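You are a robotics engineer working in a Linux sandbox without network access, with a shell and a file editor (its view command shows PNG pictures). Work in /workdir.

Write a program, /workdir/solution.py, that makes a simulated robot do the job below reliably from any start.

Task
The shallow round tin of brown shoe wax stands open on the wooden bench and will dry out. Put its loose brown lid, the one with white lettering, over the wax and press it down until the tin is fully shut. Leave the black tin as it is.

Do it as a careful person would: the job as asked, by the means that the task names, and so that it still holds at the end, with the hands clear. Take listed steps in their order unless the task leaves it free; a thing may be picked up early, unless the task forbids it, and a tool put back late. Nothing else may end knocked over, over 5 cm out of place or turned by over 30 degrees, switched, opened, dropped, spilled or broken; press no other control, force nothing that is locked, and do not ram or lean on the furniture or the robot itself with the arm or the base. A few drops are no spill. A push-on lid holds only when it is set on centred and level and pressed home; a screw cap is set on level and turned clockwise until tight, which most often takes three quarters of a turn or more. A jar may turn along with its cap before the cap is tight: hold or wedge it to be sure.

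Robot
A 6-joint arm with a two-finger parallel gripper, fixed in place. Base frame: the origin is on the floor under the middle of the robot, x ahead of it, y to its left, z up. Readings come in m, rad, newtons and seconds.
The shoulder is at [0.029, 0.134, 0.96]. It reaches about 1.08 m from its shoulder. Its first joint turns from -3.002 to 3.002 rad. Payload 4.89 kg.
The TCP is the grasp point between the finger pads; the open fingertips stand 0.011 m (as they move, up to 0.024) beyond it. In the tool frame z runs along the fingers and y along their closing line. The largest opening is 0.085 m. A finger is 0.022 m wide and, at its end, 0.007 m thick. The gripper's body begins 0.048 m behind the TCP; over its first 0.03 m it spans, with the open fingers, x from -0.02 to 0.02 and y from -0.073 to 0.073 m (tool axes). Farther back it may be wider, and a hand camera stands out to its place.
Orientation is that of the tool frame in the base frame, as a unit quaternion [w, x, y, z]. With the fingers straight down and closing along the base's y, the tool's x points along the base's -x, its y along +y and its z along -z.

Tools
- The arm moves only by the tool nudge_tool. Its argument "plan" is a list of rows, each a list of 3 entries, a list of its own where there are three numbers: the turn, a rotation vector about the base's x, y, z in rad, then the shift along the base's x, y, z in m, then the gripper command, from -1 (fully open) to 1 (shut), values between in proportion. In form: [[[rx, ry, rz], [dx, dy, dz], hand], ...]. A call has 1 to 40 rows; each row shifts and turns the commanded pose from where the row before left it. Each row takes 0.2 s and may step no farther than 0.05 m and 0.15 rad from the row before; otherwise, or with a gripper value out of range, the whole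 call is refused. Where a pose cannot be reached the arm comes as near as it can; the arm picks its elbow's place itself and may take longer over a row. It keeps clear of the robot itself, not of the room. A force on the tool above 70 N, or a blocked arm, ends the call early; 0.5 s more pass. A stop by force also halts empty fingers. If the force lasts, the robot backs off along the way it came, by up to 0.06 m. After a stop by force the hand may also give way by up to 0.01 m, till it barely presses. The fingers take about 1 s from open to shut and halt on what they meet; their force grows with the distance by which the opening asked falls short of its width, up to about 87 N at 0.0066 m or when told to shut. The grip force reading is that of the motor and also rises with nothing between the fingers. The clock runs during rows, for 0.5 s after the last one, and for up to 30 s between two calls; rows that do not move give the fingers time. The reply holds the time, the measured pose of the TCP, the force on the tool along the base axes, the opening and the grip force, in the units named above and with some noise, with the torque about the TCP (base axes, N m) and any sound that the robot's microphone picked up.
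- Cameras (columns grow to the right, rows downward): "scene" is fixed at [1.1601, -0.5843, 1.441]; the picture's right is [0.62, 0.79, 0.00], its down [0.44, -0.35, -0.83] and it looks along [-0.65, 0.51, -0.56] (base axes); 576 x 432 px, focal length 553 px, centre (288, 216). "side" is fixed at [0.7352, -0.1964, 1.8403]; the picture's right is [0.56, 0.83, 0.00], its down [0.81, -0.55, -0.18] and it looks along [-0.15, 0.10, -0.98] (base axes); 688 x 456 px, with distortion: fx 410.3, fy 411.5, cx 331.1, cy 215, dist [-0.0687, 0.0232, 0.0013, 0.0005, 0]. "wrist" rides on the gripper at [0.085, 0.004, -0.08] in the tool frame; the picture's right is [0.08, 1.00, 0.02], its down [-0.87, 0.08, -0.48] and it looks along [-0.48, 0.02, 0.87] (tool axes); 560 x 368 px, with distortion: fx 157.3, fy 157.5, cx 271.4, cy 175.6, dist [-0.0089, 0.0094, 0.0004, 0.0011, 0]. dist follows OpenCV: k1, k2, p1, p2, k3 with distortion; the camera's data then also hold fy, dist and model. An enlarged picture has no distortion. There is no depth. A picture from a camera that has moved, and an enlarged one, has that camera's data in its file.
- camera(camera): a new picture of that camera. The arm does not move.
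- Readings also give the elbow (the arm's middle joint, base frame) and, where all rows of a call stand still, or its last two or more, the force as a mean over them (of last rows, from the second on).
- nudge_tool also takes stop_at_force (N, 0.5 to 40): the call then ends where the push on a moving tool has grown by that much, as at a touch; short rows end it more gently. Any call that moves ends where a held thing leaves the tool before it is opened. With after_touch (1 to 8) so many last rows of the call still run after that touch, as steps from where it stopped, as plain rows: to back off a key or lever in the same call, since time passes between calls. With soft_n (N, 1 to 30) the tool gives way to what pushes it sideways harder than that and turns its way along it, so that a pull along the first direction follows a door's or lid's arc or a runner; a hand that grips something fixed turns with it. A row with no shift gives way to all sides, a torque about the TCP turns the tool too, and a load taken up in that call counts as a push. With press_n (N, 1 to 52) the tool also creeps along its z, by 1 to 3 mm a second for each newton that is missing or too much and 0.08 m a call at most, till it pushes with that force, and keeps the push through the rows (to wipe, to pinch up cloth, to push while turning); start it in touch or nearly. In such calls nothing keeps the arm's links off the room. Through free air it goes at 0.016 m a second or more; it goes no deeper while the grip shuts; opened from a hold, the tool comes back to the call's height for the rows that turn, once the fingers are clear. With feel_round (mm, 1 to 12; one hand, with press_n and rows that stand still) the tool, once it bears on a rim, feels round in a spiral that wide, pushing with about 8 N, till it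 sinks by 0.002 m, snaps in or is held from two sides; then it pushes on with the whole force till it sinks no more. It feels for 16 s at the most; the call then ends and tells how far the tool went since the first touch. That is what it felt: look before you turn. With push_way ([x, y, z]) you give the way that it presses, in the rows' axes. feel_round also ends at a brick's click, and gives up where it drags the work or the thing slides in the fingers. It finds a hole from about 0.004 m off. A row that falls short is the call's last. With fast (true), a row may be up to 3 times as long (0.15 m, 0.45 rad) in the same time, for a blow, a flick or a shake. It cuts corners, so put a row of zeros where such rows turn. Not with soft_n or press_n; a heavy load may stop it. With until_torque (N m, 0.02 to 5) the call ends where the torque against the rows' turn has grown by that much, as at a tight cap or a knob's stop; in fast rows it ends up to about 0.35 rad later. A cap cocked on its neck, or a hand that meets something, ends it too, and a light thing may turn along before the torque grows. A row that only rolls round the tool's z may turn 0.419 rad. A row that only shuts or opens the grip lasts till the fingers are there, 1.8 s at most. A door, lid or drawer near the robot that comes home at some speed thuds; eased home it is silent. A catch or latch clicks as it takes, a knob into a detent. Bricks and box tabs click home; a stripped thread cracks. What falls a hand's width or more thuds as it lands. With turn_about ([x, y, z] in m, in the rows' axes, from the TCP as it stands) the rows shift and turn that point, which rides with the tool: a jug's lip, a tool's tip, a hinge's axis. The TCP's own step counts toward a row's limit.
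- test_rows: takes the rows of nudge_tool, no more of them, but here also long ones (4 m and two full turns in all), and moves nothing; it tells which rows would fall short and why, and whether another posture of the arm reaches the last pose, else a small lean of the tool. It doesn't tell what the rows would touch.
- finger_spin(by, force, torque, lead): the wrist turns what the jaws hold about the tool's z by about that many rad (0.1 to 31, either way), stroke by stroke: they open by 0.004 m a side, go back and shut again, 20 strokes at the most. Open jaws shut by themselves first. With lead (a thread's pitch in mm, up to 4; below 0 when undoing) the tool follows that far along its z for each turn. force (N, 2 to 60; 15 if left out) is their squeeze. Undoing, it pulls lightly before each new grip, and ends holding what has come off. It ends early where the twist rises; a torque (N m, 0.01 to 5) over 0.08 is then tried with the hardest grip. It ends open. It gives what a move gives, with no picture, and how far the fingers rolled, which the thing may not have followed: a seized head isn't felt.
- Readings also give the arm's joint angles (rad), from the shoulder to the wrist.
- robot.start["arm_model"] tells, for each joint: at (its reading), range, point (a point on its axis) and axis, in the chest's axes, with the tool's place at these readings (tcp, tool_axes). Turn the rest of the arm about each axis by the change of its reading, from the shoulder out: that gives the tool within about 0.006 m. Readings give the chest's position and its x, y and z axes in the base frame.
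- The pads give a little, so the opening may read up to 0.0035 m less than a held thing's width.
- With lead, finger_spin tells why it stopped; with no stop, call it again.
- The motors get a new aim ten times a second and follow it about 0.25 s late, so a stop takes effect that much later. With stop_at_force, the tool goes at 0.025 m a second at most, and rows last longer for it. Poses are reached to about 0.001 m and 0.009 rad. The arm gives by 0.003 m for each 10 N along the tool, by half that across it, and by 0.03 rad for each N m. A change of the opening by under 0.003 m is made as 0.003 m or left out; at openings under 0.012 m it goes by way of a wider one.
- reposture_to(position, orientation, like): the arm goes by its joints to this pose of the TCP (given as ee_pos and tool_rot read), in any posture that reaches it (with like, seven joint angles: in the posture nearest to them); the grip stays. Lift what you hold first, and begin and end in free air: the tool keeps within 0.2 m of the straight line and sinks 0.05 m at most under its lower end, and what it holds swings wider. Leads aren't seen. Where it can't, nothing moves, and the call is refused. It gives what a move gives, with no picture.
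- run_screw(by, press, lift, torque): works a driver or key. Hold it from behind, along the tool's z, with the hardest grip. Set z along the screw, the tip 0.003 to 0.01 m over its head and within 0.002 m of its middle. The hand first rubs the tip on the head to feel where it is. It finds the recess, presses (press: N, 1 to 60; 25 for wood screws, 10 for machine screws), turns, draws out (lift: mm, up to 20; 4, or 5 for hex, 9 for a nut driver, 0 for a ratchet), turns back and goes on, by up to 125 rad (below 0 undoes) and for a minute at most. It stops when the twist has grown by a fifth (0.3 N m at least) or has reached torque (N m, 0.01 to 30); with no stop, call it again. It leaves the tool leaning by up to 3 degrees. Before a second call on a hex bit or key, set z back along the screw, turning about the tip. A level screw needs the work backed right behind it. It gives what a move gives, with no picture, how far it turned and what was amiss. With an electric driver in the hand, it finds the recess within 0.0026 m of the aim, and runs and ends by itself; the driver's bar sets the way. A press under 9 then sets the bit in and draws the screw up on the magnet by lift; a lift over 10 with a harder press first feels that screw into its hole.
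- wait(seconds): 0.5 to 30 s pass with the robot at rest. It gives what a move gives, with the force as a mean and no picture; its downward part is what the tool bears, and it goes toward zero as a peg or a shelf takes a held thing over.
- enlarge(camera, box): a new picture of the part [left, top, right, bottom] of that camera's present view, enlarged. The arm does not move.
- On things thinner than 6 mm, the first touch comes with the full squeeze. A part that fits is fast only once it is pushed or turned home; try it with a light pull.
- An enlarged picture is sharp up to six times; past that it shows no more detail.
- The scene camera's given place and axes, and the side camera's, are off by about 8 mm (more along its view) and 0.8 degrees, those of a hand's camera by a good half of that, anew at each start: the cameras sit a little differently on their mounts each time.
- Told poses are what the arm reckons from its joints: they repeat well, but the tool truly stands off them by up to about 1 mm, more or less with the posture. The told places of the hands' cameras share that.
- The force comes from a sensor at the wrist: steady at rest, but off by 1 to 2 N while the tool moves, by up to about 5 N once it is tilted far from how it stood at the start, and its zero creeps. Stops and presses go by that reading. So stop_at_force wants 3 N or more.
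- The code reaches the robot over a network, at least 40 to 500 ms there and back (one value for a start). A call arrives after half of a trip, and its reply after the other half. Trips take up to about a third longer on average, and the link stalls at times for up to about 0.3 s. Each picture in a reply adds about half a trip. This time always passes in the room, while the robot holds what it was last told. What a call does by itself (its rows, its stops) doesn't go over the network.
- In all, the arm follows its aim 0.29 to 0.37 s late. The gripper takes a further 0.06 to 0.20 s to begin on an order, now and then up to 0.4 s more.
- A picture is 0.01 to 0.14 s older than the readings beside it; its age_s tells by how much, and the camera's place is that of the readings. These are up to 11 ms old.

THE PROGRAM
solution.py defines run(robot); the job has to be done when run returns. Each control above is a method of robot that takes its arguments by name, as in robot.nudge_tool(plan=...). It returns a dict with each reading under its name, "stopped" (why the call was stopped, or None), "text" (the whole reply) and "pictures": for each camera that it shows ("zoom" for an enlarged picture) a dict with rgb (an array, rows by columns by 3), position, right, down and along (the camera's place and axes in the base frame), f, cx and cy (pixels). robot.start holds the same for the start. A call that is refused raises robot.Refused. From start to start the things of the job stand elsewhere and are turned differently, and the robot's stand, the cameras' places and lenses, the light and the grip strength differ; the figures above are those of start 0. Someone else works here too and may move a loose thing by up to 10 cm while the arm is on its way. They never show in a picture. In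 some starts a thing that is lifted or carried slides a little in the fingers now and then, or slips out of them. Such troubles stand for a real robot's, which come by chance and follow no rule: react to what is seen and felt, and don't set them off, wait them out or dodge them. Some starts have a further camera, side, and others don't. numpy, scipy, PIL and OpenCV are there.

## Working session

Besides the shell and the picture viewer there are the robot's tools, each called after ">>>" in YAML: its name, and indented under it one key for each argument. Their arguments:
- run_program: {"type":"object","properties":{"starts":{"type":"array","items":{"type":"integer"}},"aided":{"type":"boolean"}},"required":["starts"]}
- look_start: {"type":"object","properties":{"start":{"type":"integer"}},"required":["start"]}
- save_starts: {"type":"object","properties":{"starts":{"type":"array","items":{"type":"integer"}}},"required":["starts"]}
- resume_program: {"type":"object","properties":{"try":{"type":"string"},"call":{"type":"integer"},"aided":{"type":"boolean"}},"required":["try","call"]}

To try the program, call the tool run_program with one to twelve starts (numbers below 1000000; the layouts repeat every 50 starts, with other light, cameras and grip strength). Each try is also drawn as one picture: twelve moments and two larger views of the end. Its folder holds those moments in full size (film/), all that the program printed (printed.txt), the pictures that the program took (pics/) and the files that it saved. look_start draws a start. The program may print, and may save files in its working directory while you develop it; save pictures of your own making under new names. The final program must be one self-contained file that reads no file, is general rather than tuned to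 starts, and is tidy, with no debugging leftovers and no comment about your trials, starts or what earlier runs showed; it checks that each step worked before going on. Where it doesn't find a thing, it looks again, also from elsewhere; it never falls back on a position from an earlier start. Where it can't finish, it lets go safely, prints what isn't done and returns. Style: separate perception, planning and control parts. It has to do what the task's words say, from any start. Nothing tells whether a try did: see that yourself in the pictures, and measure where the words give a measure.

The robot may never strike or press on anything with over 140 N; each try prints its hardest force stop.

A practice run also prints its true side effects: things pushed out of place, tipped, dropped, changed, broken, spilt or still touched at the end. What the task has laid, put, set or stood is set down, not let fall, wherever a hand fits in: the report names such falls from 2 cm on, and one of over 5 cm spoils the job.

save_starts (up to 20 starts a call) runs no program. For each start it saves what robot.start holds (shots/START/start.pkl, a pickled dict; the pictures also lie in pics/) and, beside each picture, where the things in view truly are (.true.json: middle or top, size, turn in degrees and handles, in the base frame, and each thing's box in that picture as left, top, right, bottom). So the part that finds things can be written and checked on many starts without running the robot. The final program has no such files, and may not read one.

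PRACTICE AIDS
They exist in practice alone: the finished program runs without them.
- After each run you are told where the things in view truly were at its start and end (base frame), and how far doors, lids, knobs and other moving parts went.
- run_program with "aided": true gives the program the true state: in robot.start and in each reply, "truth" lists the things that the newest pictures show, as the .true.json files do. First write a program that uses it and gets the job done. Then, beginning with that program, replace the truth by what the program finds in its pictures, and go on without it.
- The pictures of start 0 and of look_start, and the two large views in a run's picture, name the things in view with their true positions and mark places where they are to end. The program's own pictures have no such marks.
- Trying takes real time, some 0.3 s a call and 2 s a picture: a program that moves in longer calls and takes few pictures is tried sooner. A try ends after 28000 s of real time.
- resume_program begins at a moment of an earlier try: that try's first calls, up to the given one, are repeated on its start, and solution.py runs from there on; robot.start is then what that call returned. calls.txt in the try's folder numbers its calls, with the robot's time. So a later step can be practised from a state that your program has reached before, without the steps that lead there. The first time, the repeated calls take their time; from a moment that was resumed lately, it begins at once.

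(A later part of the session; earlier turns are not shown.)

View /workdir/dev/m_scene_0.png

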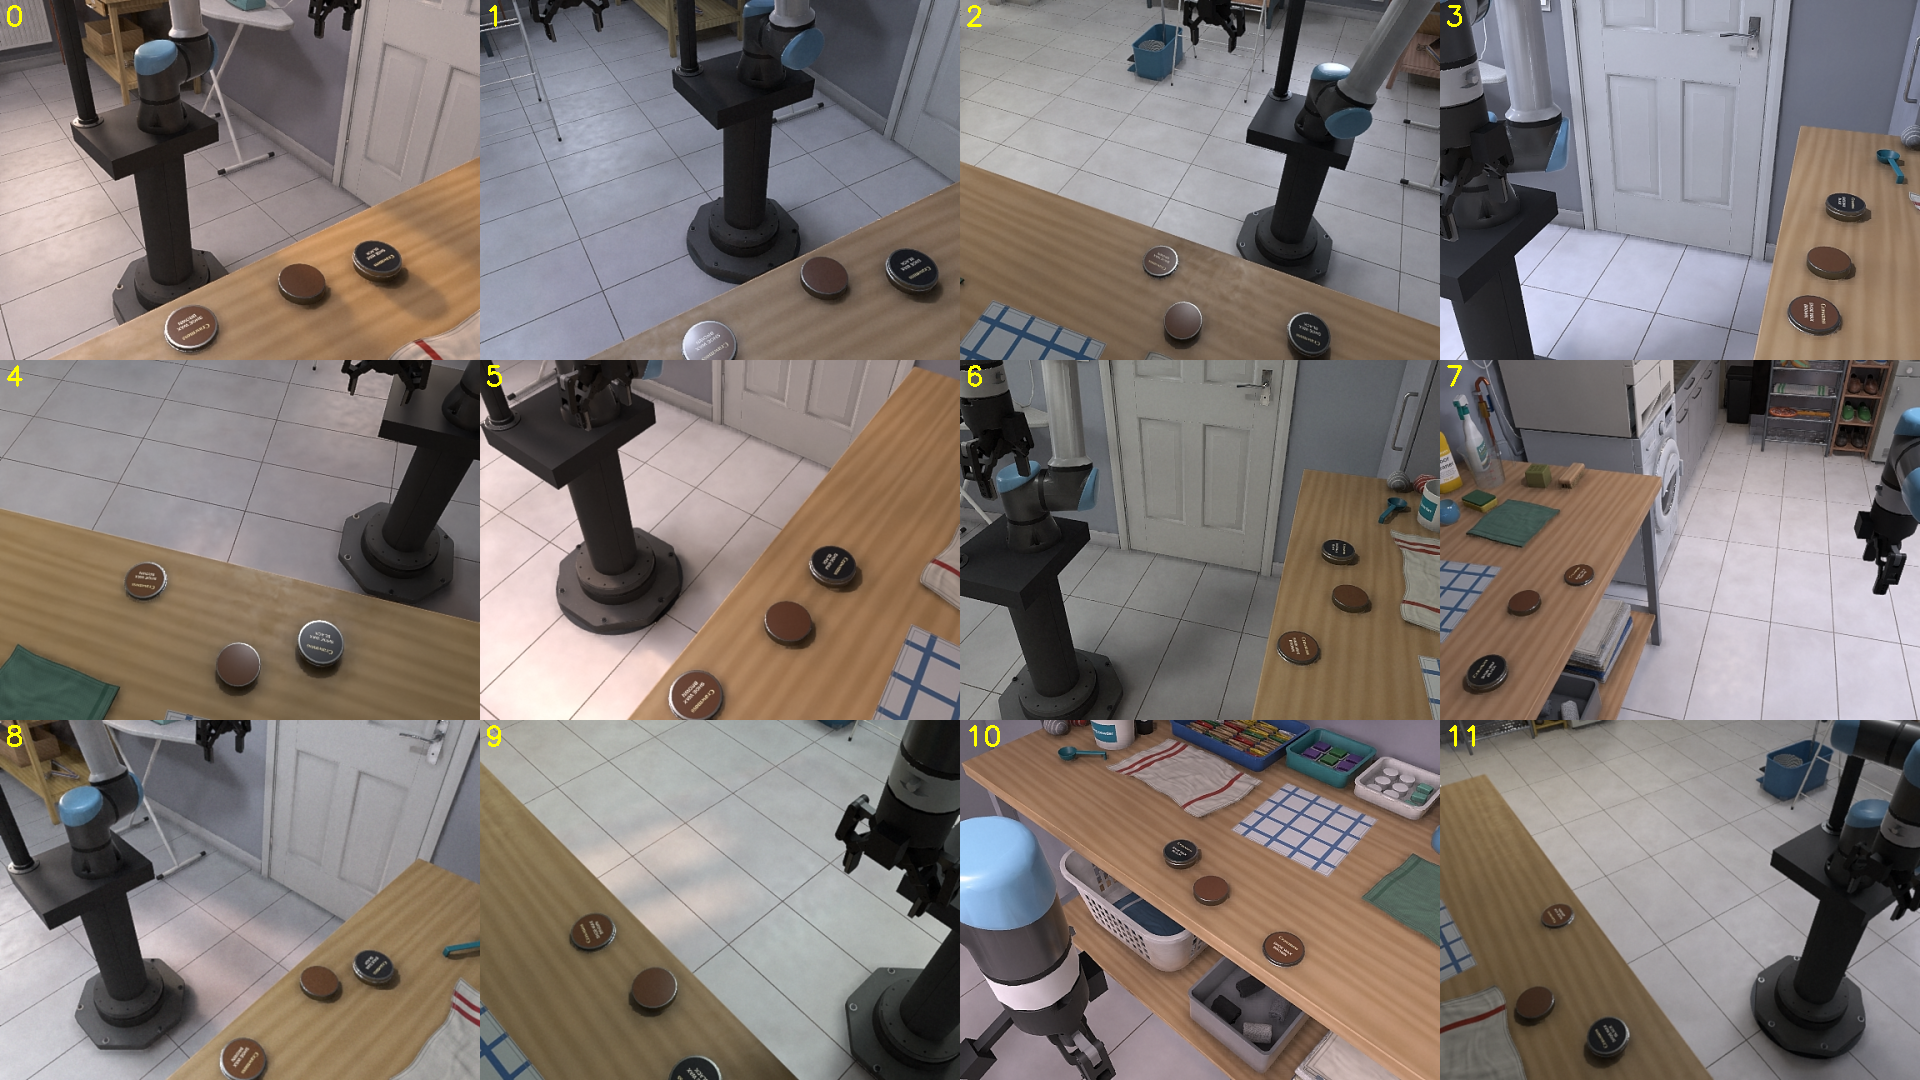

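View /workdir/dev/m_scene_12.png

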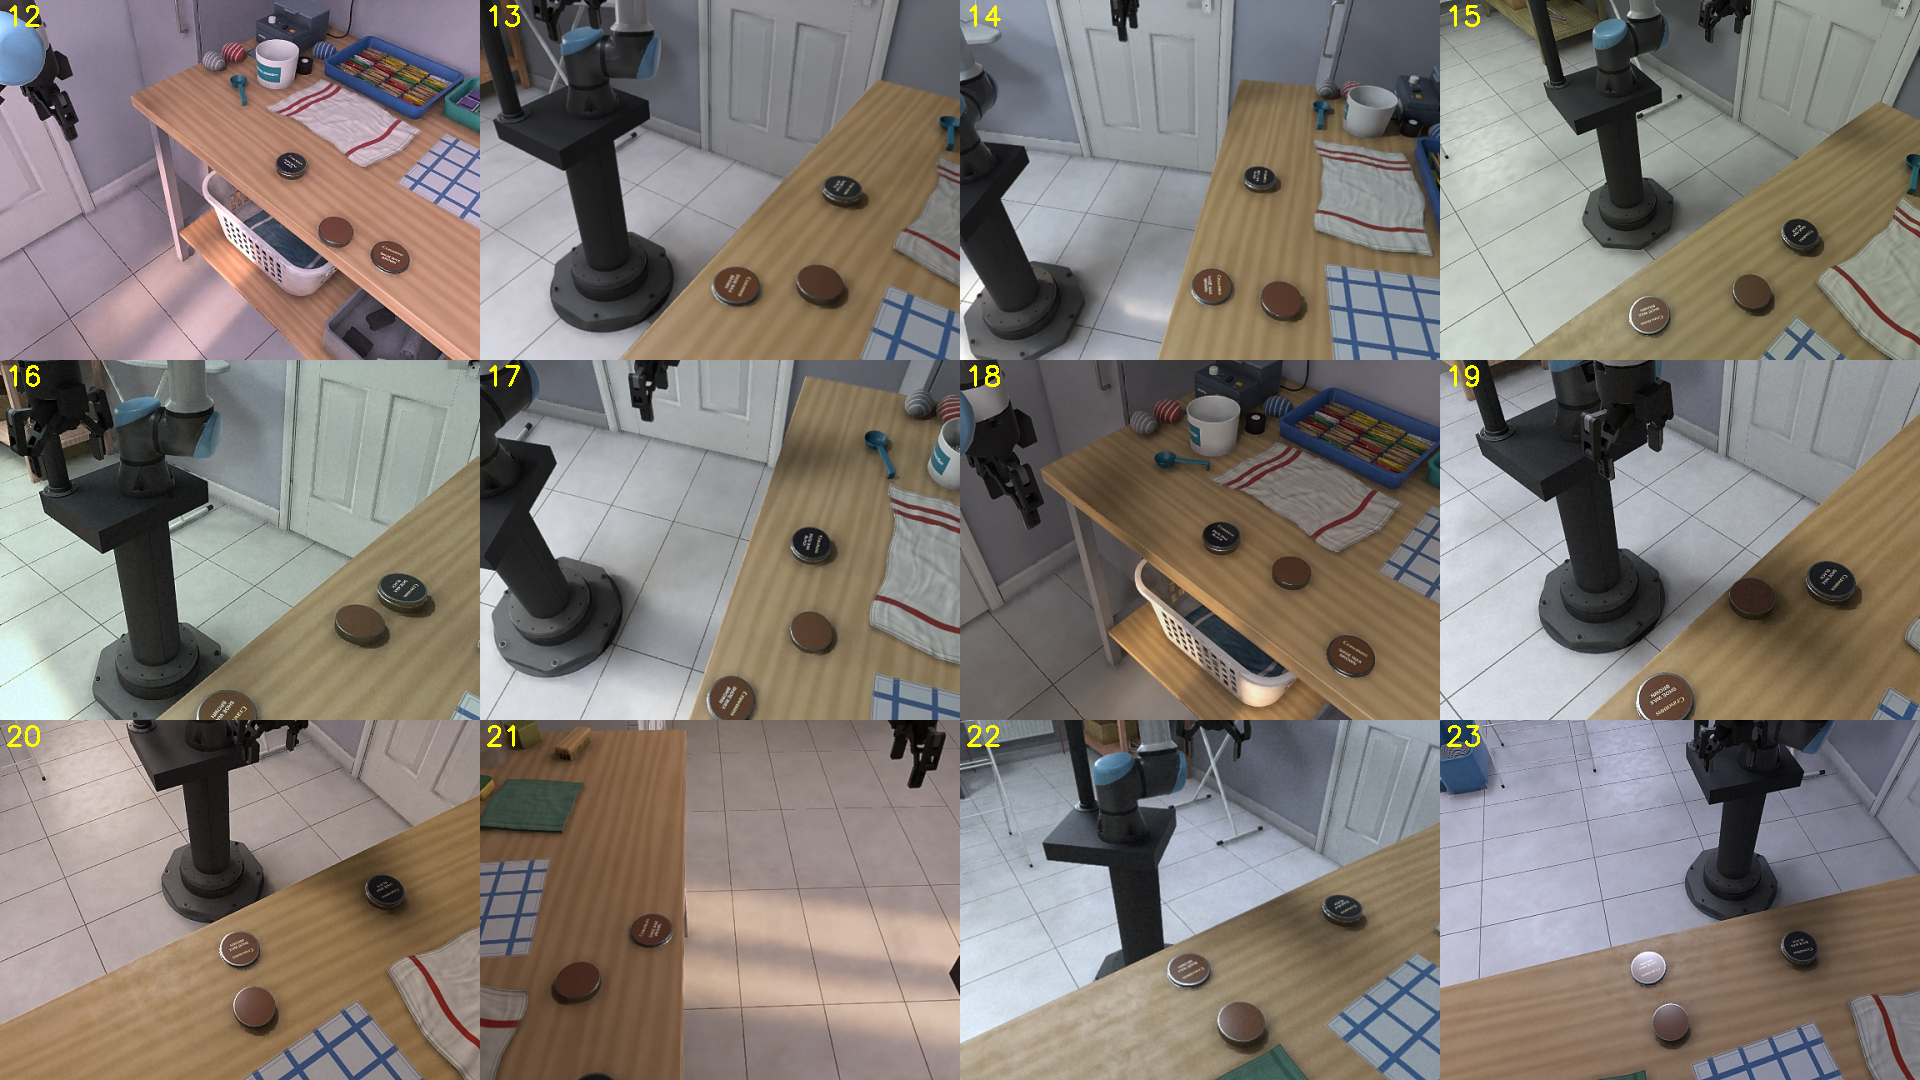

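View /workdir/dev/m_wrist_12.png

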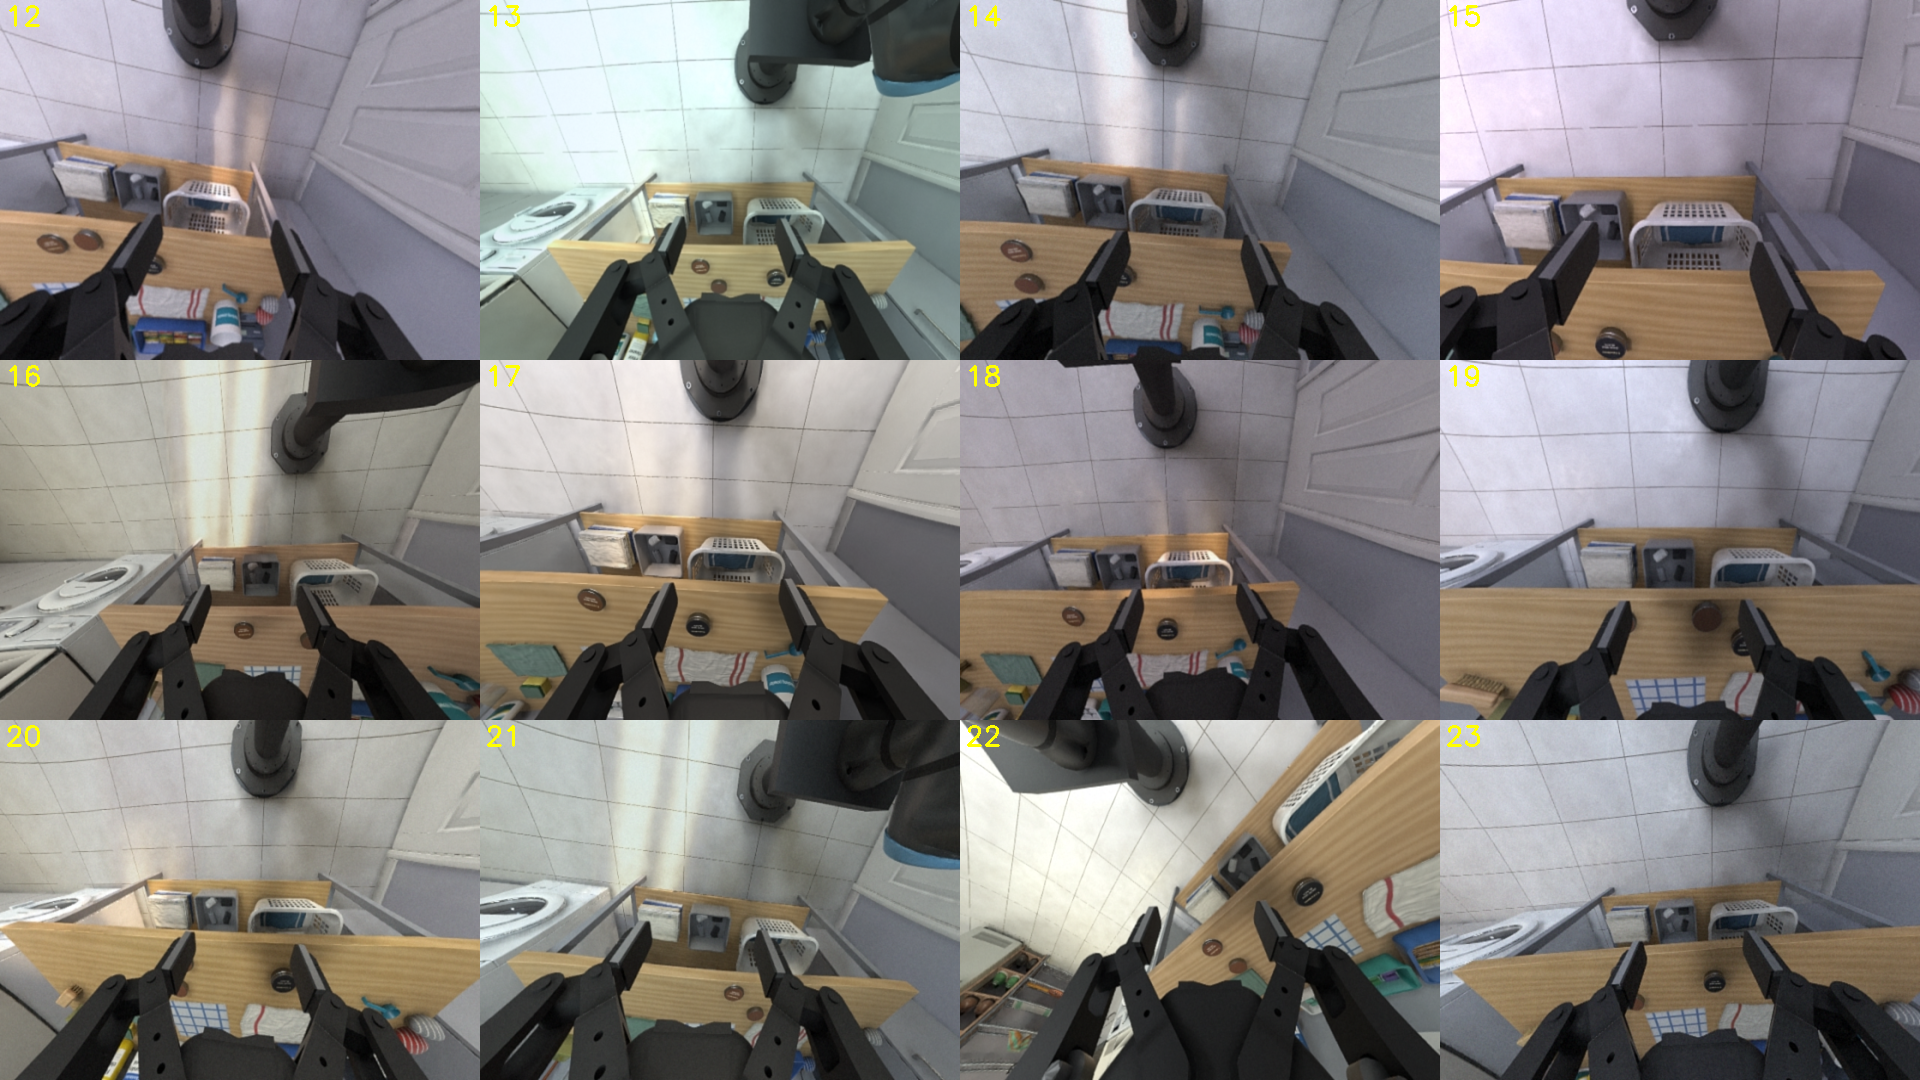

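View /workdir/dev/m_side_12.png

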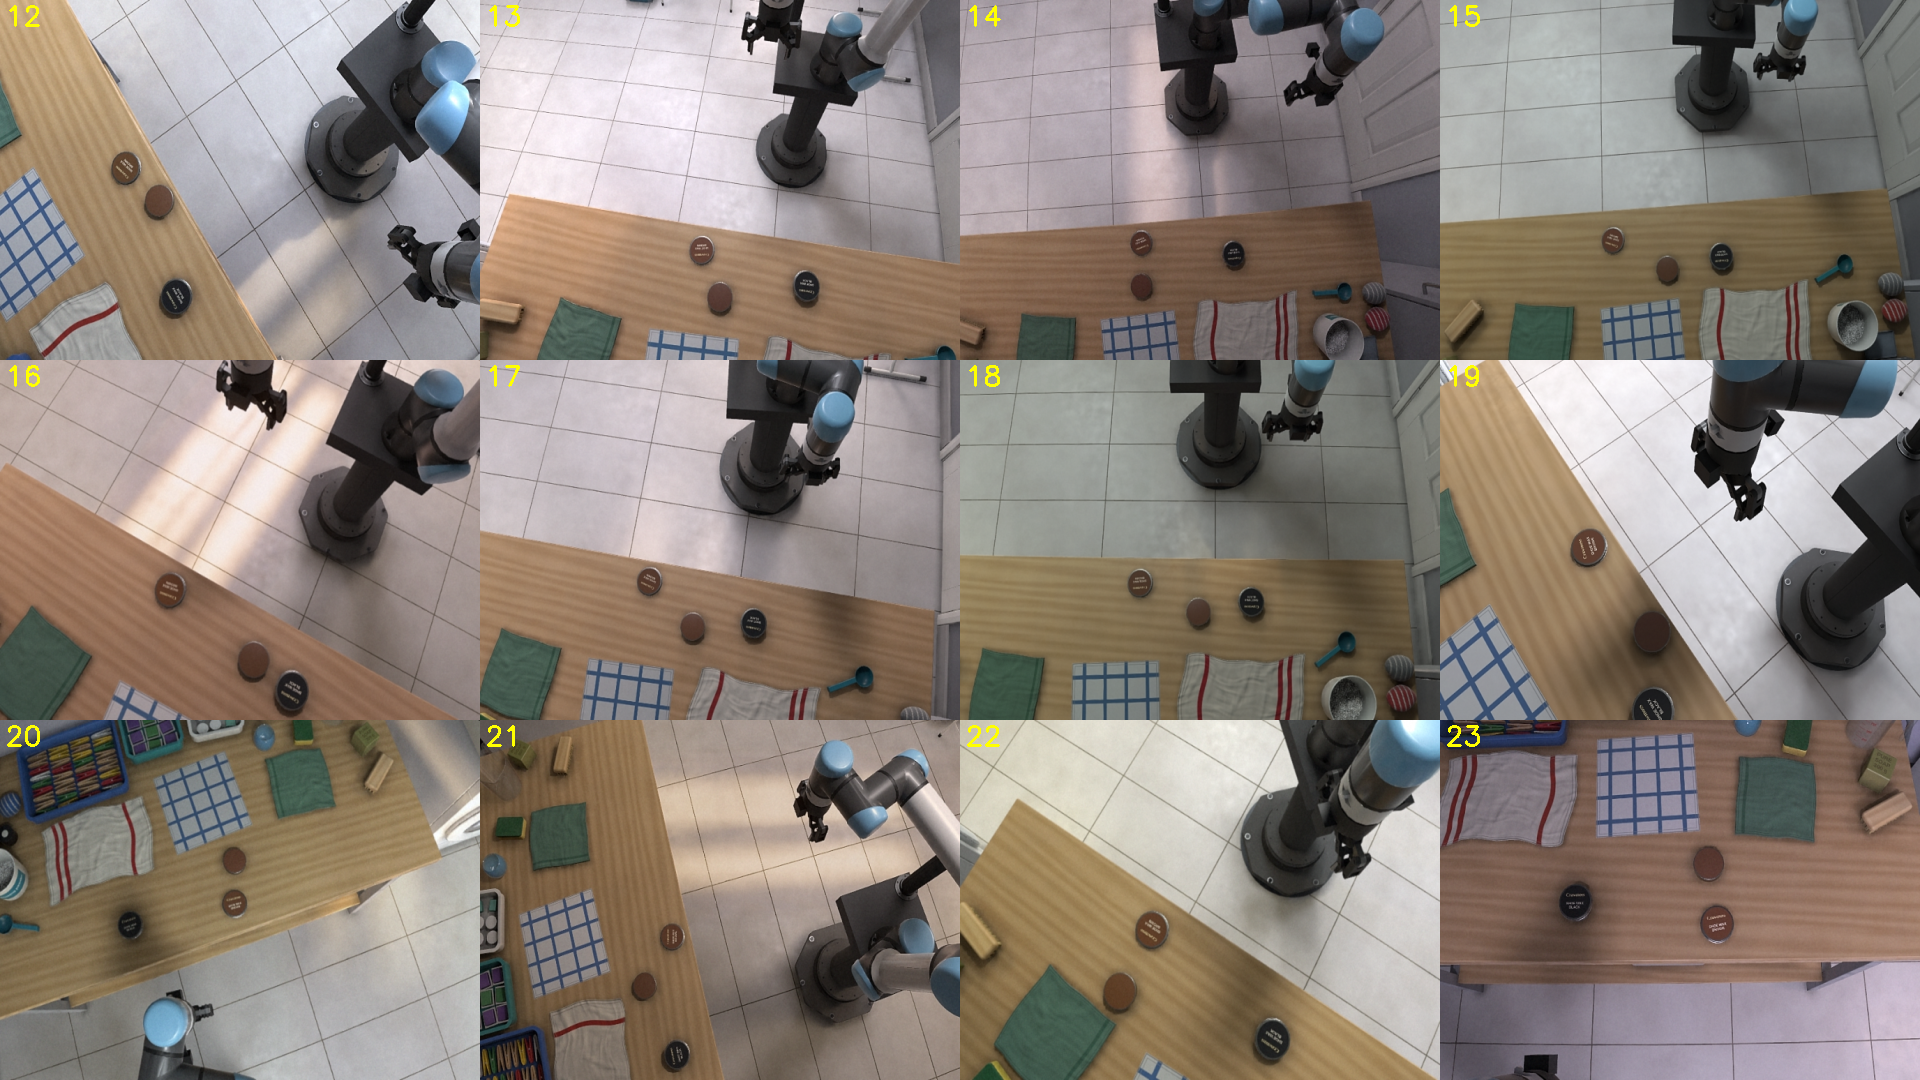

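```bash
cd /workdir && cat shots/19/pics/000_scene.true.json; echo; python3 - <<'E'
import pickle,numpy as np
from scipy.spatial.transform import Rotation as R
np.set_printoptions(precision=3,suppress=True,linewidth=200)
for s in range(30):
    d=pickle.load(open(f'shots/{s}/start.pkl','rb'))
    q=d['tool_rot'];Rt=R.from_quat([*q[1:],q[0]]).as_matrix()
    p=d['pictures']['wrist']
    print(s,Rt.T@(p['position']-d['ee_pos']),Rt.T@p['along'],Rt.T@p['right'],p['f'],p.get('model'),p.get('dist'),d['pictures']['side'].get('model'),d['pictures']['scene'].get('model'))
E
cat > solution.py <<'E'
import numpy as np, pickle
from scipy.spatial.transform import Rotation as R
def rot(r):
    q=r['tool_rot']; return R.from_quat([*q[1:],q[0]])
def proj(p,X):
    d=np.array(X)-p['position']; z=d@p['along']
    return p['cx']+p['f']*(d@p['right'])/z, p['cy']+p['f']*(d@p['down'])/z, z
def run(robot):
    log=[]
    st={'r':robot.start}
    def rec(n,r):
        log.append((n,r)); print('##',n,list(r.keys()),list(r.get('pictures',{}).keys())); print(r['text']); print(r.get('truth'))
        if 'ee_pos' in r: st['r']=r
        return r
    def move(P,Q,g=-1,**k):
        r=st['r']; d=np.array(P)-r['ee_pos']; w=(Q*rot(r).inv()).as_rotvec()
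        n=int(max(np.linalg.norm(d)/0.04,np.linalg.norm(w)/0.12))+1
        return rec('move',robot.nudge_tool(plan=[[list(w/n),list(d/n),g]]*n,**k))
    def zoom(cam,p,X,rad=0.055):
        u,v,z=proj(p,X); h=p['f']*rad/z
        return rec('zoom',robot.enlarge(camera=cam,box=[int(u-h),int(v-h),int(u+h),int(v+h)]))
    tin=np.array([0.759,-0.214,0.887]); lid=np.array([0.774,-0.431,0.883]); blk=np.array([0.835,-0.105,0.895])
    sc=robot.start['pictures']['scene']
    zoom('scene',sc,tin); zoom('scene',sc,blk)
    try: zoom('scene',sc,lid)
    except robot.Refused as e: print('refused',e)
    D=R.from_quat([0,1,0,0])
    print(robot.test_rows(plan=[[[0,0,0],[0.4,-0.25,-0.19],-1]]))
    for X in (tin,lid):
        r=move(X+[0.03,0,0.06],D)
        p=r['pictures'].get('wrist') or rec('cam',robot.camera(camera='wrist'))['pictures']['wrist']
        zoom('wrist',p,X)
    T=R.from_rotvec([0,-0.6,0])*D
    for X in (lid,tin,blk):
        r=move(X+[-0.03,0,0.06],T)
        p=r['pictures'].get('wrist') or rec('cam',robot.camera(camera='wrist'))['pictures']['wrist']
        zoom('wrist',p,X)
    pickle.dump(log,open('log.pkl','wb'))
E
```

```text
{"time_s": 0.0, "things": [{"name": "shoe wax tin", "centre": [0.759, -0.214, 0.887], "size": [0.074, 0.074, 0.016], "yaw": -56.0, "tilt": 0, "foot_top_z": [0.879, 0.895], "box": [346, 261, 403, 312]}, {"name": "wax tin lid", "centre": [0.774, -0.431, 0.883], "size": [0.077, 0.077, 0.008], "yaw": -104.0, "tilt": 0, "foot_top_z": [0.879, 0.887], "box": [235, 375, 305, 432]}, {"name": "wax tin lid", "centre": [0.835, -0.105, 0.899], "size": [0.077, 0.077, 0.008], "yaw": -90.0, "tilt": 0, "foot_top_z": [0.895, 0.903], "box": [439, 241, 499, 289]}, {"name": "shoe wax tin", "centre": [0.835, -0.105, 0.887], "size": [0.074, 0.074, 0.016], "yaw":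 -90.0, "tilt": 0, "foot_top_z": [0.879, 0.895], "box": [439, 266, 491, 295]}]}
0 [ 0.085  0.004 -0.081] [-0.483  0.021  0.875] [0.082 0.996 0.022] 157.3 radial [-0.009  0.009  0.     0.001  0.   ] radial None
1 [ 0.085 -0.001 -0.082] [-0.377  0.056  0.924] [-0.026  0.997 -0.071] 156.2 radial [-0.027  0.004 -0.001  0.002  0.   ] radial None
2 [ 0.083  0.002 -0.078] [-0.464 -0.05   0.884] [-0.018  0.999  0.047] 156.5 radial [-0.044  0.01   0.    -0.     0.   ] radial None
3 [ 0.081 -0.006 -0.082] [-0.482 -0.065  0.874] [0.033 0.995 0.092] 175.1 radial [-0.076  0.01  -0.     0.     0.   ] radial None
4 [ 0.08   0.002 -0.081] [-0.424 -0.047  0.904] [0.067 0.994 0.083] 153.6 radial [-0.012  0.008 -0.    -0.     0.   ] radial None
5 [ 0.084  0.003 -0.082] [-0.495 -0.041  0.868] [-0.012  0.999  0.041] 163.9 radial [-0.044  0.013  0.002 -0.     0.   ] radial None
6 [ 0.084 -0.004 -0.081] [-0.417 -0.025  0.909] [-0.06   0.998 -0.   ] 185.0 radial [-0.074  0.032  0.001 -0.     0.   ] radial None
7 [ 0.079  0.005 -0.082] [-0.409  0.004  0.912] [-0.022  1.    -0.014] 157.9 radial [-0.058  0.005 -0.002  0.001  0.   ] radial None
8 [ 0.079  0.002 -0.079] [-0.464  0.033  0.885] [ 0.013  1.    -0.03 ] 199.5 radial [-0.025 -0.005  0.     0.     0.   ] radial None
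9 [ 0.086  0.002 -0.082] [-0.432 -0.017  0.902] [0.045 0.998 0.04 ] 192.1 radial [-0.037  0.    -0.001 -0.002  0.   ] radial None
10 [ 0.082 -0.    -0.077] [-0.42   0.059  0.906] [ 0.067  0.997 -0.035] 214.5 radial [-0.083  0.007  0.    -0.002  0.   ] radial None
11 [ 0.085  0.002 -0.081] [-0.475  0.065  0.877] [ 0.061  0.997 -0.041] 150.7 radial [-0.032  0.004  0.001  0.001  0.   ] radial None
12 [ 0.08  -0.001 -0.079] [-0.449  0.05   0.892] [ 0.069  0.997 -0.021] 159.0 radial [-0.029  0.015 -0.     0.001  0.   ] radial None
13 [ 0.082  0.002 -0.08 ] [-0.413 -0.009  0.911] [0.02  1.    0.019] 161.3 radial [-0.051  0.006 -0.002 -0.001  0.   ] radial None
14 [ 0.083  0.005 -0.078] [-0.421  0.025  0.907] [ 0.037  0.999 -0.01 ] 178.1 radial [-0.066  0.026  0.001 -0.     0.   ] radial None
15 [ 0.078 -0.002 -0.076] [-0.356 -0.02   0.934] [0.087 0.995 0.054] 234.5 radial [-0.013 -0.013  0.    -0.001  0.   ] radial None
16 [ 0.081  0.    -0.079] [-0.372 -0.049  0.927] [-0.017  0.999  0.046] 138.3 radial [-0.029  0.009 -0.001  0.     0.   ] radial None
17 [ 0.081  0.005 -0.083] [-0.472 -0.047  0.88 ] [-0.059  0.998  0.022] 168.6 radial [-0.038  0.02   0.001 -0.     0.   ] radial None
18 [ 0.085 -0.003 -0.082] [-0.367  0.056  0.929] [-0.012  0.998 -0.064] 159.6 radial [-0.078  0.009 -0.     0.001  0.   ] radial None
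19 [ 0.085 -0.001 -0.084] [-0.407  0.023  0.913] [ 0.005  1.    -0.023] 181.0 radial [-0.068  0.015  0.002  0.002  0.   ] radial None
20 [ 0.078 -0.001 -0.081] [-0.423 -0.048  0.905] [0.068 0.994 0.084] 152.5 radial [-0.062  0.01   0.    -0.002  0.   ] radial None
21 [ 0.081  0.006 -0.079] [-0.423  0.06   0.904] [ 0.105  0.994 -0.017] 164.9 radial [-0.08   0.021  0.     0.     0.   ] radial None
22 [ 0.074 -0.003 -0.077] [-0.504 -0.051  0.862] [-0.065  0.998  0.021] 161.3 radial [-0.067  0.018  0.001 -0.001  0.   ] radial None
23 [ 0.079  0.001 -0.082] [-0.422 -0.036  0.906] [-0.099  0.995 -0.007] 152.0 radial [-0.011  0.011 -0.001 -0.001  0.   ] radial None
24 [ 0.079  0.006 -0.078] [-0.379 -0.063  0.923] [0.045 0.995 0.086] 174.9 radial [-0.055  0.013  0.002  0.001  0.   ] radial None
25 [ 0.085  0.    -0.083] [-0.385  0.015  0.923] [-0.064  0.997 -0.043] 150.6 radial [-0.041  0.006 -0.001 -0.001  0.   ] radial None
26 [ 0.08  -0.006 -0.077] [-0.443  0.004  0.896] [ 0.001  1.    -0.004] 168.0 radial [-0.028  0.019  0.    -0.002  0.   ] radial None
27 [ 0.079 -0.006 -0.083] [-0.496 -0.007  0.868] [0.018 1.    0.018] 148.3 radial [-0.008  0.01  -0.001  0.001  0.   ] radial None
28 [ 0.077 -0.005 -0.081] [-0.378  0.039  0.925] [-0.071  0.995 -0.071] 279.6 radial [-0.07  -0.008  0.001  0.     0.   ] radial None
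29 [ 0.081 -0.005 -0.077] [-0.501  0.061  0.863] [-0.051  0.994 -0.1  ] 146.0 radial [-0.035  0.005 -0.001  0.     0.   ] radial None
```

>>> run_program:
  starts: [19]
  aided: true

```text
start 19: the program ran to its end; ended at 13 s after 19 calls; force stops 0; side effects: none; picture: runs/003_start19/film.png
truly, at the start (base frame, m): shoe wax tin middle [0.759, -0.214, 0.887], turned -56.0 degrees; wax tin lid middle [0.774, -0.431, 0.883], turned -104.0 degrees; wax tin lid middle [0.835, -0.105, 0.899], turned -90.0 degrees; shoe wax tin middle [0.835, -0.105, 0.887], turned -90.0 degrees
truly, at the end (base frame, m): shoe wax tin middle [0.759, -0.214, 0.887], turned -56.0 degrees; wax tin lid middle [0.835, -0.105, 0.899], turned -90.0 degrees; shoe wax tin middle [0.835, -0.105, 0.887], turned -90.0 degrees; tea towel middle [1.095, 0.041, 0.88], its own corners [[0.97, 0.231, 0.885], [0.972, -0.123, 0.883], [1.202, -0.14, 0.883], [1.2, 0.215, 0.88]], 100% lying open; wax tin lid middle [0.774, -0.431, 0.883], turned -104.0 degrees; checked napkin middle [1.125, -0.326, 0.879], its own corners [[0.988, -0.202, 0.879], [1.002, -0.462, 0.88], [1.262, -0.449, 0.879], [1.248, -0.189, 0.879]], 100% lying open
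0.214, 0.887], 'size': [0.074, 0.074, 0.016], 'yaw': -56.0, 'tilt': 0, 'foot_top_z': [0.879, 0.895]}, {'name': 'wax tin lid', 'centre': [0.835, -0.105, 0.899], 'size': [0.077, 0.077, 0.008], 'yaw': -90.0, 'tilt': 0, 'foot_top_z': [0.895, 0.903]}, {'name': 'shoe wax tin', 'centre': [0.835, -0.105, 0.887], 'size': [0.074, 0.074, 0.016], 'yaw': -90.0, 'tilt': 0, 'foot_top_z': [0.879, 0.895]}, {'name': 'tea towel', 'centre': [1.095, 0.041, 0.88], 'corners': [[1.202, -0.14, 0.883], [1.2, 0.215, 0.88], [0.97, 0.231, 0.885], [0.972, -0.123, 0.883]], 'top_z': 0.885, 'own_corners': [[0.97, 0.231, 0.885], [0.972, -0.123, 0.883], [1.202, -0.14, 0.883], [1.2, 0.215, 0.88]], 'lies_open': 1.0}, {'name': 'wax tin lid', 'centre': [0.774, -0.431, 0.883], 'size': [0.077, 0.077, 0.008], 'yaw': -104.0, 'tilt': 0, 'foot_top_z': [0.879, 0.887]}, {'name': 'checked napkin', 'centre': [1.125, -0.326, 0.879], 'corners': [[1.262, -0.449, 0.879], [1.248, -0.189, 0.879], [0.988, -0.202, 0.879], [1.002, -0.462, 0.88]], 'top_z': 0.88, 'own_corners': [[0.988, -0.202, 0.879], [1.002, -0.462, 0.88], [1.262, -0.449, 0.879], [1.248, -0.189, 0.879]], 'lies_open': 1.0}]
## zoom ['stopped', 'text', '3.07 times; it has an f, cx and cy of its own', 'truth', 'pictures'] ['zoom']
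3.07 times; it has an f, cx and cy of its own
[{'name': 'shoe wax tin', 'centre': [0.759, -0.214, 0.887], 'size': [0.074, 0.074, 0.016], 'yaw': -56.0, 'tilt': 0, 'foot_top_z': [0.879, 0.895]}, {'name': 'wax tin lid', 'centre': [0.835, -0.105, 0.899], 'size': [0.077, 0.077, 0.008], 'yaw': -90.0, 'tilt': 0, 'foot_top_z': [0.895, 0.903]}, {'name': 'shoe wax tin', 'centre': [0.835, -0.105, 0.887], 'size': [0.074, 0.074, 0.016], 'yaw': -90.0, 'tilt': 0, 'foot_top_z': [0.879, 0.895]}, {'name': 'tea towel', 'centre': [1.095, 0.041, 0.88], 'corners': [[1.202, -0.14, 0.883], [1.2, 0.215, 0.88], [0.97, 0.231, 0.885], [0.972, -0.123, 0.883]], 'top_z': 0.885, 'own_corners': [[0.97, 0.231, 0.885], [0.972, -0.123, 0.883], [1.202, -0.14, 0.883], [1.2, 0.215, 0.88]], 'lies_open': 1.0}, {'name': 'wax tin lid', 'centre': [0.774, -0.431, 0.883], 'size': [0.077, 0.077, 0.008], 'yaw': -104.0, 'tilt': 0, 'foot_top_z': [0.879, 0.887]}, {'name': 'checked napkin', 'centre': [1.125, -0.326, 0.879], 'corners': [[1.262, -0.449, 0.879], [1.248, -0.189, 0.879], [0.988, -0.202, 0.879], [1.002, -0.462, 0.88]], 'top_z': 0.88, 'own_corners': [[0.988, -0.202, 0.879], [1.002, -0.462, 0.88], [1.262, -0.449, 0.879], [1.248, -0.189, 0.879]], 'lies_open': 1.0}]
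```

```bash
cd /workdir && ls runs runs/003_start19 runs/003_start19/pics && cat runs/003_start19/calls.txt | cut -c1-200 && grep -v "^\[{" runs/003_start19/printed.txt | cut -c1-600 | head -60
```

```text
runs:
003_start19

runs/003_start19:
calls.txt
film
film.png
log.pkl
pics
printed.txt
solution.py

runs/003_start19/pics:
000_scene.json
000_scene.png
000_side.json
000_side.png
000_wrist.json
000_wrist.png
001_zoom.json
001_zoom.png
002_zoom.json
002_zoom.png
005_wrist.json
005_wrist.png
006_zoom.json
006_zoom.png
009_wrist.json
009_wrist.png
010_zoom.json
010_zoom.png
012_wrist.json
012_wrist.png
013_zoom.json
013_zoom.png
015_wrist.json
015_wrist.png
017_zoom.json
017_zoom.png
019_wrist.json
019_wrist.png
020_zoom.json
020_zoom.png
1 0.1 s enlarge
2 0.3 s enlarge
3 0.7 s test_rows
4 3.1 s nudge_tool
5 3.2 s camera
6 3.5 s enlarge
7 5.6 s nudge_tool
8 5.7 s camera
9 5.9 s enlarge
10 8.0 s nudge_tool
11 8.2 s camera
12 8.4 s enlarge
13 10.5 s nudge_tool
14 10.6 s camera
15 10.8 s enlarge
16 12.5 s nudge_tool
17 12.7 s camera
18 12.9 s enlarge
## zoom ['stopped', 'text', '5.33 times; it has an f, cx and cy of its own', 'truth', 'pictures'] ['zoom']
5.33 times; it has an f, cx and cy of its own
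## zoom ['stopped', 'text', '5.40 times; it has an f, cx and cy of its own', 'truth', 'pictures'] ['zoom']
5.40 times; it has an f, cx and cy of its own
refused 465 is not a number from 0 to 432
{'stopped': None, 'text': 'would fall short: row 1 (row 1: joint 3 at its end (1 is at the shoulder); short by 0.161 m and 0.0 rad; no clear posture reaches the last pose from here)', 'would fall short': 'row 1 (row 1: joint 3 at its end (1 is at the shoulder); short by 0.161 m and 0.0 rad; no clear posture reaches the last pose from here)', 'truth': [{'name': 'shoe wax tin', 'centre': [0.759, -0.214, 0.887], 'size': [0.074, 0.074, 0.016], 'yaw': -56.0, 'tilt': 0, 'foot_top_z': [0.879, 0.895]}, {'name': 'wax tin lid', 'centre': [0.774, -0.431, 0.883], 'size': [0.077, 0.077, 0.008], 'yaw': -104
## move ['stopped', 'text', 'time_s', 'ee_pos', 'tool_rot', 'ft_force', 'ft_torque', 'opening', 'grip_force', 'joint angles', 'elbow', "joints allow a turn about the tool's z of", 'chest position', 'chest axes', 'truth', 'pictures'] []
time_s: 3.1
ee_pos: [0.7893, -0.2136, 0.9464]
tool_rot: [-0.001, 0.0, 1.0, 0.0]
ft_force: [0.3, -0.2, 0.7]
ft_torque: [0.02, 0.04, 0.0]
opening: 0.0851
grip_force: 0.1
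joint angles: [-0.463, 0.686, 0.0, 1.143, 1.829, 1.571, -0.463]
elbow: [0.304, -0.114, 1.289]
joints allow a turn about the tool's z of: [3.491, -2.443]
chest position: [-0.0003, 0.0001, 0.96]
chest axes: [[1.0, 0.0001, 0.0], [-0.0001, 1.0, 0.0], [0.0, 0.0, 1.0]]
## cam ['stopped', 'text', 'taken', 'truth', 'pictures'] ['wrist']
taken
## zoom ['stopped', 'text', '2.78 times; it has an f, cx and cy of its own', 'truth', 'pictures'] ['zoom']
2.78 times; it has an f, cx and cy of its own
## move ['stopped', 'text', 'time_s', 'ee_pos', 'tool_rot', 'ft_force', 'ft_torque', 'opening', 'grip_force', 'joint angles', 'elbow', "joints allow a turn about the tool's z of", 'chest position', 'chest axes', 'truth', 'pictures'] []
time_s: 5.6
ee_pos: [0.8035, -0.431, 0.9426]
tool_rot: [0.0, 0.0, 1.0, 0.001]
ft_force: [-0.1, -0.4, 0.0]
ft_torque: [0.04, -0.01, 0.0]
opening: 0.0851
grip_force: 0.0
joint angles: [-0.682, 0.998, 0.0, 0.588, 1.583, 1.569, -0.682]
elbow: [0.3422, -0.2201, 1.1901]
joints allow a turn about the tool's z of: [3.665, -2.269]
chest position: [-0.0003, 0.0, 0.96]
chest axes: [[1.0, -0.0002, 0.0], [0.0002, 1.0, 0.0001], [0.0, -0.0001, 1.0]]
## cam ['stopped', 'text', 'taken', 'truth', 'pictures'] ['wrist']
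taken
## zoom ['stopped', 'text', '2.78 times; it has an f, cx and cy of its own', 'truth', 'pictures'] ['zoom']
2.78 times; it has an f, cx and cy of its own
## move ['stopped', 'text', 'time_s', 'ee_pos', 'tool_rot', 'ft_force', 'ft_torque', 'opening', 'grip_force', 'joint angles', 'elbow', "joints allow a turn about the tool's z of", 'chest position', 'chest axes', 'truth', 'pictures'] []
time_s: 8.0
ee_pos: [0.7443, -0.4313, 0.9436]
tool_rot: [0.297, 0.001, 0.955, -0.002]
ft_force: [-0.3, -1.2, -0.2]
ft_torque: [0.16, -0.04, 0.09]
opening: 0.0851
grip_force: 0.1
joint angles: [-0.86, 0.641, 0.0, 1.461, 2.525, 1.129, -0.763]
elbow: [0.2309, -0.1878, 1.3011]
joints allow a turn about the tool's z of: [3.665, -2.269]
chest position: [-0.0004, 0.0001, 0.96]
chest axes: [[1.0, 0.0, 0.0], [0.0, 1.0, 0.0], [0.0, 0.0, 1.0]]
## cam ['stopped', 'text', 'taken', 'truth', 'pictures'] ['wrist']
taken
## zoom ['stopped', 'text', '3.07 times; it has an f, cx and cy of its own', 'truth', 'pictures'] ['zoom']
3.07 times; it has an f, cx and cy of its own
## move ['stopped', 'text', 'time_s', 'ee_pos', 'tool_rot', 'ft_force', 'ft_torque', 'opening', 'grip_force', 'joint angles', 'elbow', "joints allow a turn about the tool's z of", 'chest position', 'chest axes', 'truth', 'pictures'] []
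time_s: 10.5
ee_pos: [0.7294, -0.2137, 0.9474]
```

```bash
cd /workdir && cat > dev/tile.py <<'E'
import sys,cv2,numpy as np
def tile(files,out,cols=3,size=520):
    ims=[]
    for f in files:
        im=cv2.imread(f) if isinstance(f,str) else f
        h,w=im.shape[:2]; s=size/max(h,w); im=cv2.resize(im,(int(w*s),int(h*s)),interpolation=cv2.INTER_AREA if s<1 else cv2.INTER_CUBIC)
        if isinstance(f,str): cv2.putText(im,f.split('/')[-1][:-4],(3,14),0,0.45,(0,255,255),1)
        ims.append(im)
    H=max(i.shape[0] for i in ims); W=max(i.shape[1] for i in ims)
    rows=-(-len(ims)//cols); M=np.zeros((rows*H,min(cols,len(ims))*W,3),np.uint8)
    for k,im in enumerate(ims): M[k//cols*H:k//cols*H+im.shape[0],k%cols*W:k%cols*W+im.shape[1]]=im
    cv2.imwrite(out,M)
if __name__=='__main__':
    tile(sys.argv[4:],sys.argv[1],int(sys.argv[2]),int(sys.argv[3]))
E
P=runs/003_start19/pics; cat $P/006_zoom.json $P/005_wrist.json $P/001_zoom.json; python3 -c "
import cv2
for n in ['001','006','013']: print(cv2.imread('$P/'+n+'_zoom.png').shape)"; python3 dev/tile.py dev/t.png 3 540 $P/001_zoom.png $P/006_zoom.png $P/010_zoom.png $P/013_zoom.png $P/017_zoom.png $P/020_zoom.png
```

```text
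{"position": [0.704, -0.2151, 1.0301], "right": [-0.0049, 0.9997, 0.0237], "down": [0.9135, -0.0051, 0.4069], "along": [0.4069, 0.0236, -0.9132], "f": 502.8, "cx": 291.0, "cy": 213.9, "age_s": 0.031}{"position": [0.7041, -0.215, 1.03], "right": [-0.0049, 0.9997, 0.0236], "down": [0.9137, -0.0051, 0.4064], "along": [0.4063, 0.0236, -0.9134], "f": 181.0, "cx": 287.2, "cy": 195.0, "fy": 180.7, "dist": [-0.0675, 0.0151, 0.0017, 0.0016, 0], "model": "radial", "age_s": 0.055}{"position": [0.9874, -0.64, 1.5103], "right": [0.7409, 0.6716, 0.0], "down": [0.4762, -0.5253, -0.7052], "along": [-0.4736, 0.5225, -0.709], "f": 3048.5, "cx": -170.7, "cy": -202.7, "age_s": 0.049}(432, 576, 3)
(369, 560, 3)
(369, 560, 3)
```

View /workdir/dev/t.png

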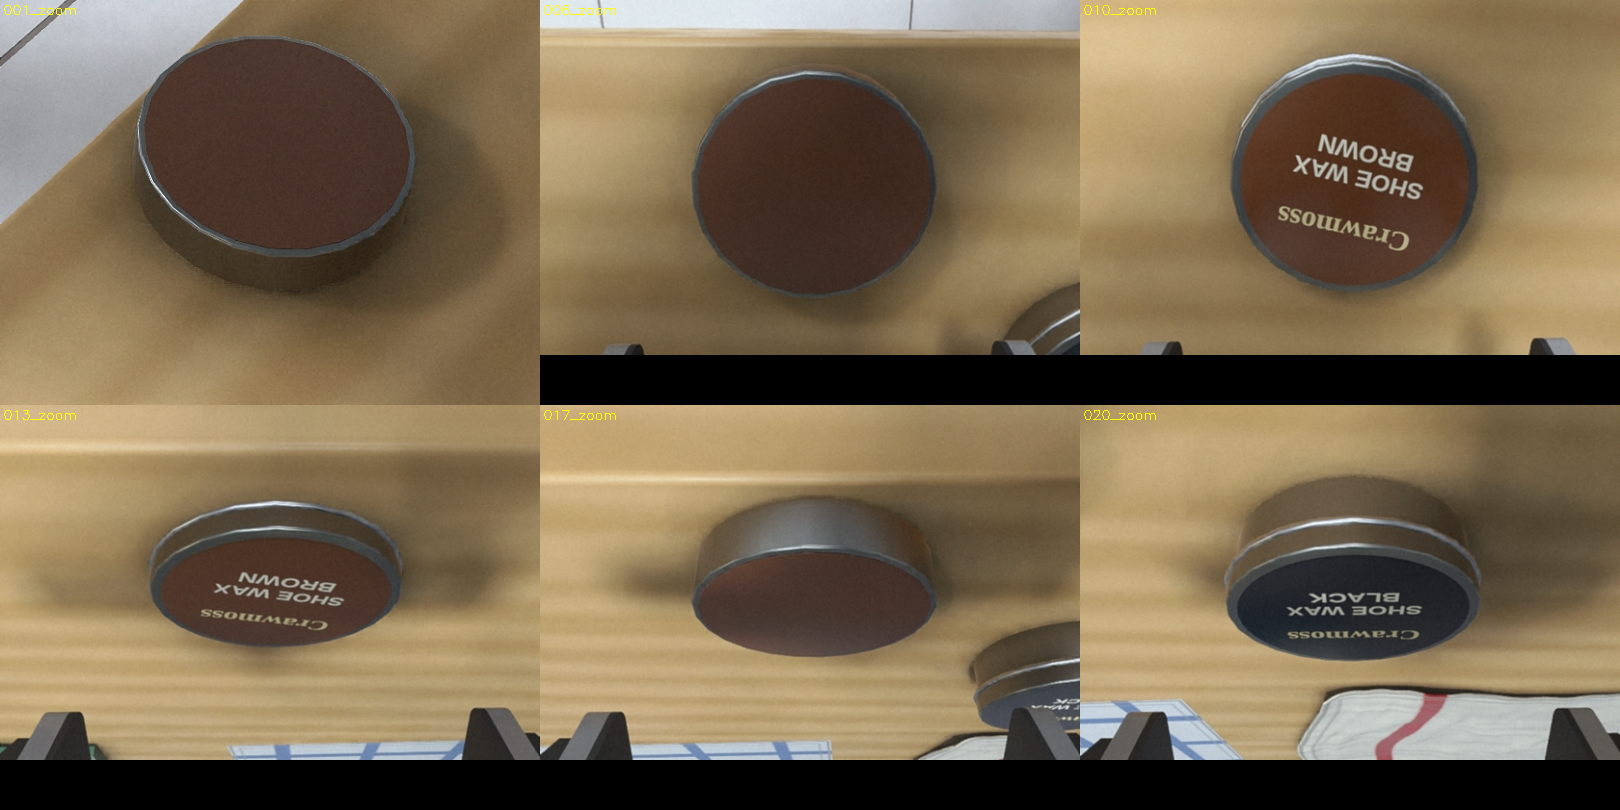

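```bash
cd /workdir && cat > dev/geo.py <<'E'
import pickle,numpy as np,cv2
from scipy.spatial.transform import Rotation as R
from scipy.optimize import least_squares
from scipy import ndimage as ndi
np.set_printoptions(precision=4,suppress=True,linewidth=200)
log=pickle.load(open('runs/003_start19/log.pkl','rb'))
Z=[];last=None
for n,r in log:
    if n=='move': last=r
    if n=='zoom': Z.append((r['pictures']['zoom'],last))
def proj(p,X):
    d=np.array(X)-p['position']; z=d@p['along']
    return np.stack([p['cx']+p['f']*(d@p['right'])/z, p['cy']+p['f']*(d@p['down'])/z],-1)
def rays(p,uv):
    return p['along']+np.outer((uv[:,0]-p['cx'])/p['f'],p['right'])+np.outer((uv[:,1]-p['cy'])/p['f'],p['down'])
def contour(p,X):
    im=cv2.GaussianBlur(p['rgb'].astype(np.float32),(0,0),1)
    red=(im[...,0]-im[...,1])/(im[...,0]+im[...,1]+10)
    m=red>0.11
    u,v=proj(p,X).astype(int)
    m=ndi.binary_opening(m,iterations=1)
    l,n=ndi.label(ndi.binary_fill_holes(m) if 0 else m)
    k=np.bincount(l[v-25:v+25,u-25:u+25].ravel(),minlength=2)[1:].argmax()+1
    mm=ndi.binary_opening(ndi.binary_fill_holes(l==k),iterations=8)
    c=max(cv2.findContours(mm.astype(np.uint8),0,1)[0],key=len)[:,0].astype(float)
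    return c
tin=np.array([0.759,-0.214,0.90]); lid=np.array([0.774,-0.431,0.887])
obs=[(2,0),(5,0),(3,1),(4,1)]
C=[contour(Z[i][0],[tin,lid][k]) for i,k in obs]
def res(x):
    out=[]
    for (i,k),c in zip(obs,C):
        p,r=Z[i]; q=r['tool_rot'];Rt=R.from_quat([*q[1:],q[0]])
        pos=p['position']+Rt.apply(x[8:11]); d=R.from_rotvec(Rt.apply(x[11:14])).apply(rays(p,c))
        o=x[4*k:4*k+4]; P=pos+d*((o[2]-pos[2])/d[:,2])[:,None]
        out.append((np.hypot(*(P[:,:2]-o[:2]).T)-o[3])/0.002)
    out+= [x[8:11]/0.004,x[11:14]/0.008,(x[:2]-tin[:2])/0.0005,(x[4:7]-lid)/0.0005]
    return np.concatenate(out)
s=least_squares(res,np.r_[tin,0.035,lid,0.035,np.zeros(6)],loss='soft_l1',x_scale=0.001);print(s.x,np.median(abs(s.fun))*2)
ims=[]
for i,k in obs[::2]+[(0,0)]:
    p,r=Z[i]; c=contour(p,[tin,lid][k]); e=cv2.fitEllipse(c.astype(np.float32))
    a=np.linspace(0,2*np.pi,1200); rr=np.linspace(0.9,1.25,200)
    t=np.radians(e[2]); X=rr[:,None]*np.cos(a)*e[1][0]/2;Y=rr[:,None]*np.sin(a)*e[1][1]/2
    ims.append(cv2.remap(p['rgb'],(e[0][0]+X*np.cos(t)-Y*np.sin(t)).astype('f4'),(e[0][1]+X*np.sin(t)+Y*np.cos(t)).astype('f4'),cv2.INTER_CUBIC))
cv2.imwrite('dev/t.png',np.vstack(ims)[...,::-1])
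E
python3 dev/geo.py
```

```text
[ 0.7607 -0.2139  0.8564  0.0008  0.7738 -0.4311  0.8543  0.0017 -0.0573  0.0017  0.173  -0.0008 -0.0012 -0.0002] 0.08273585053838062
```

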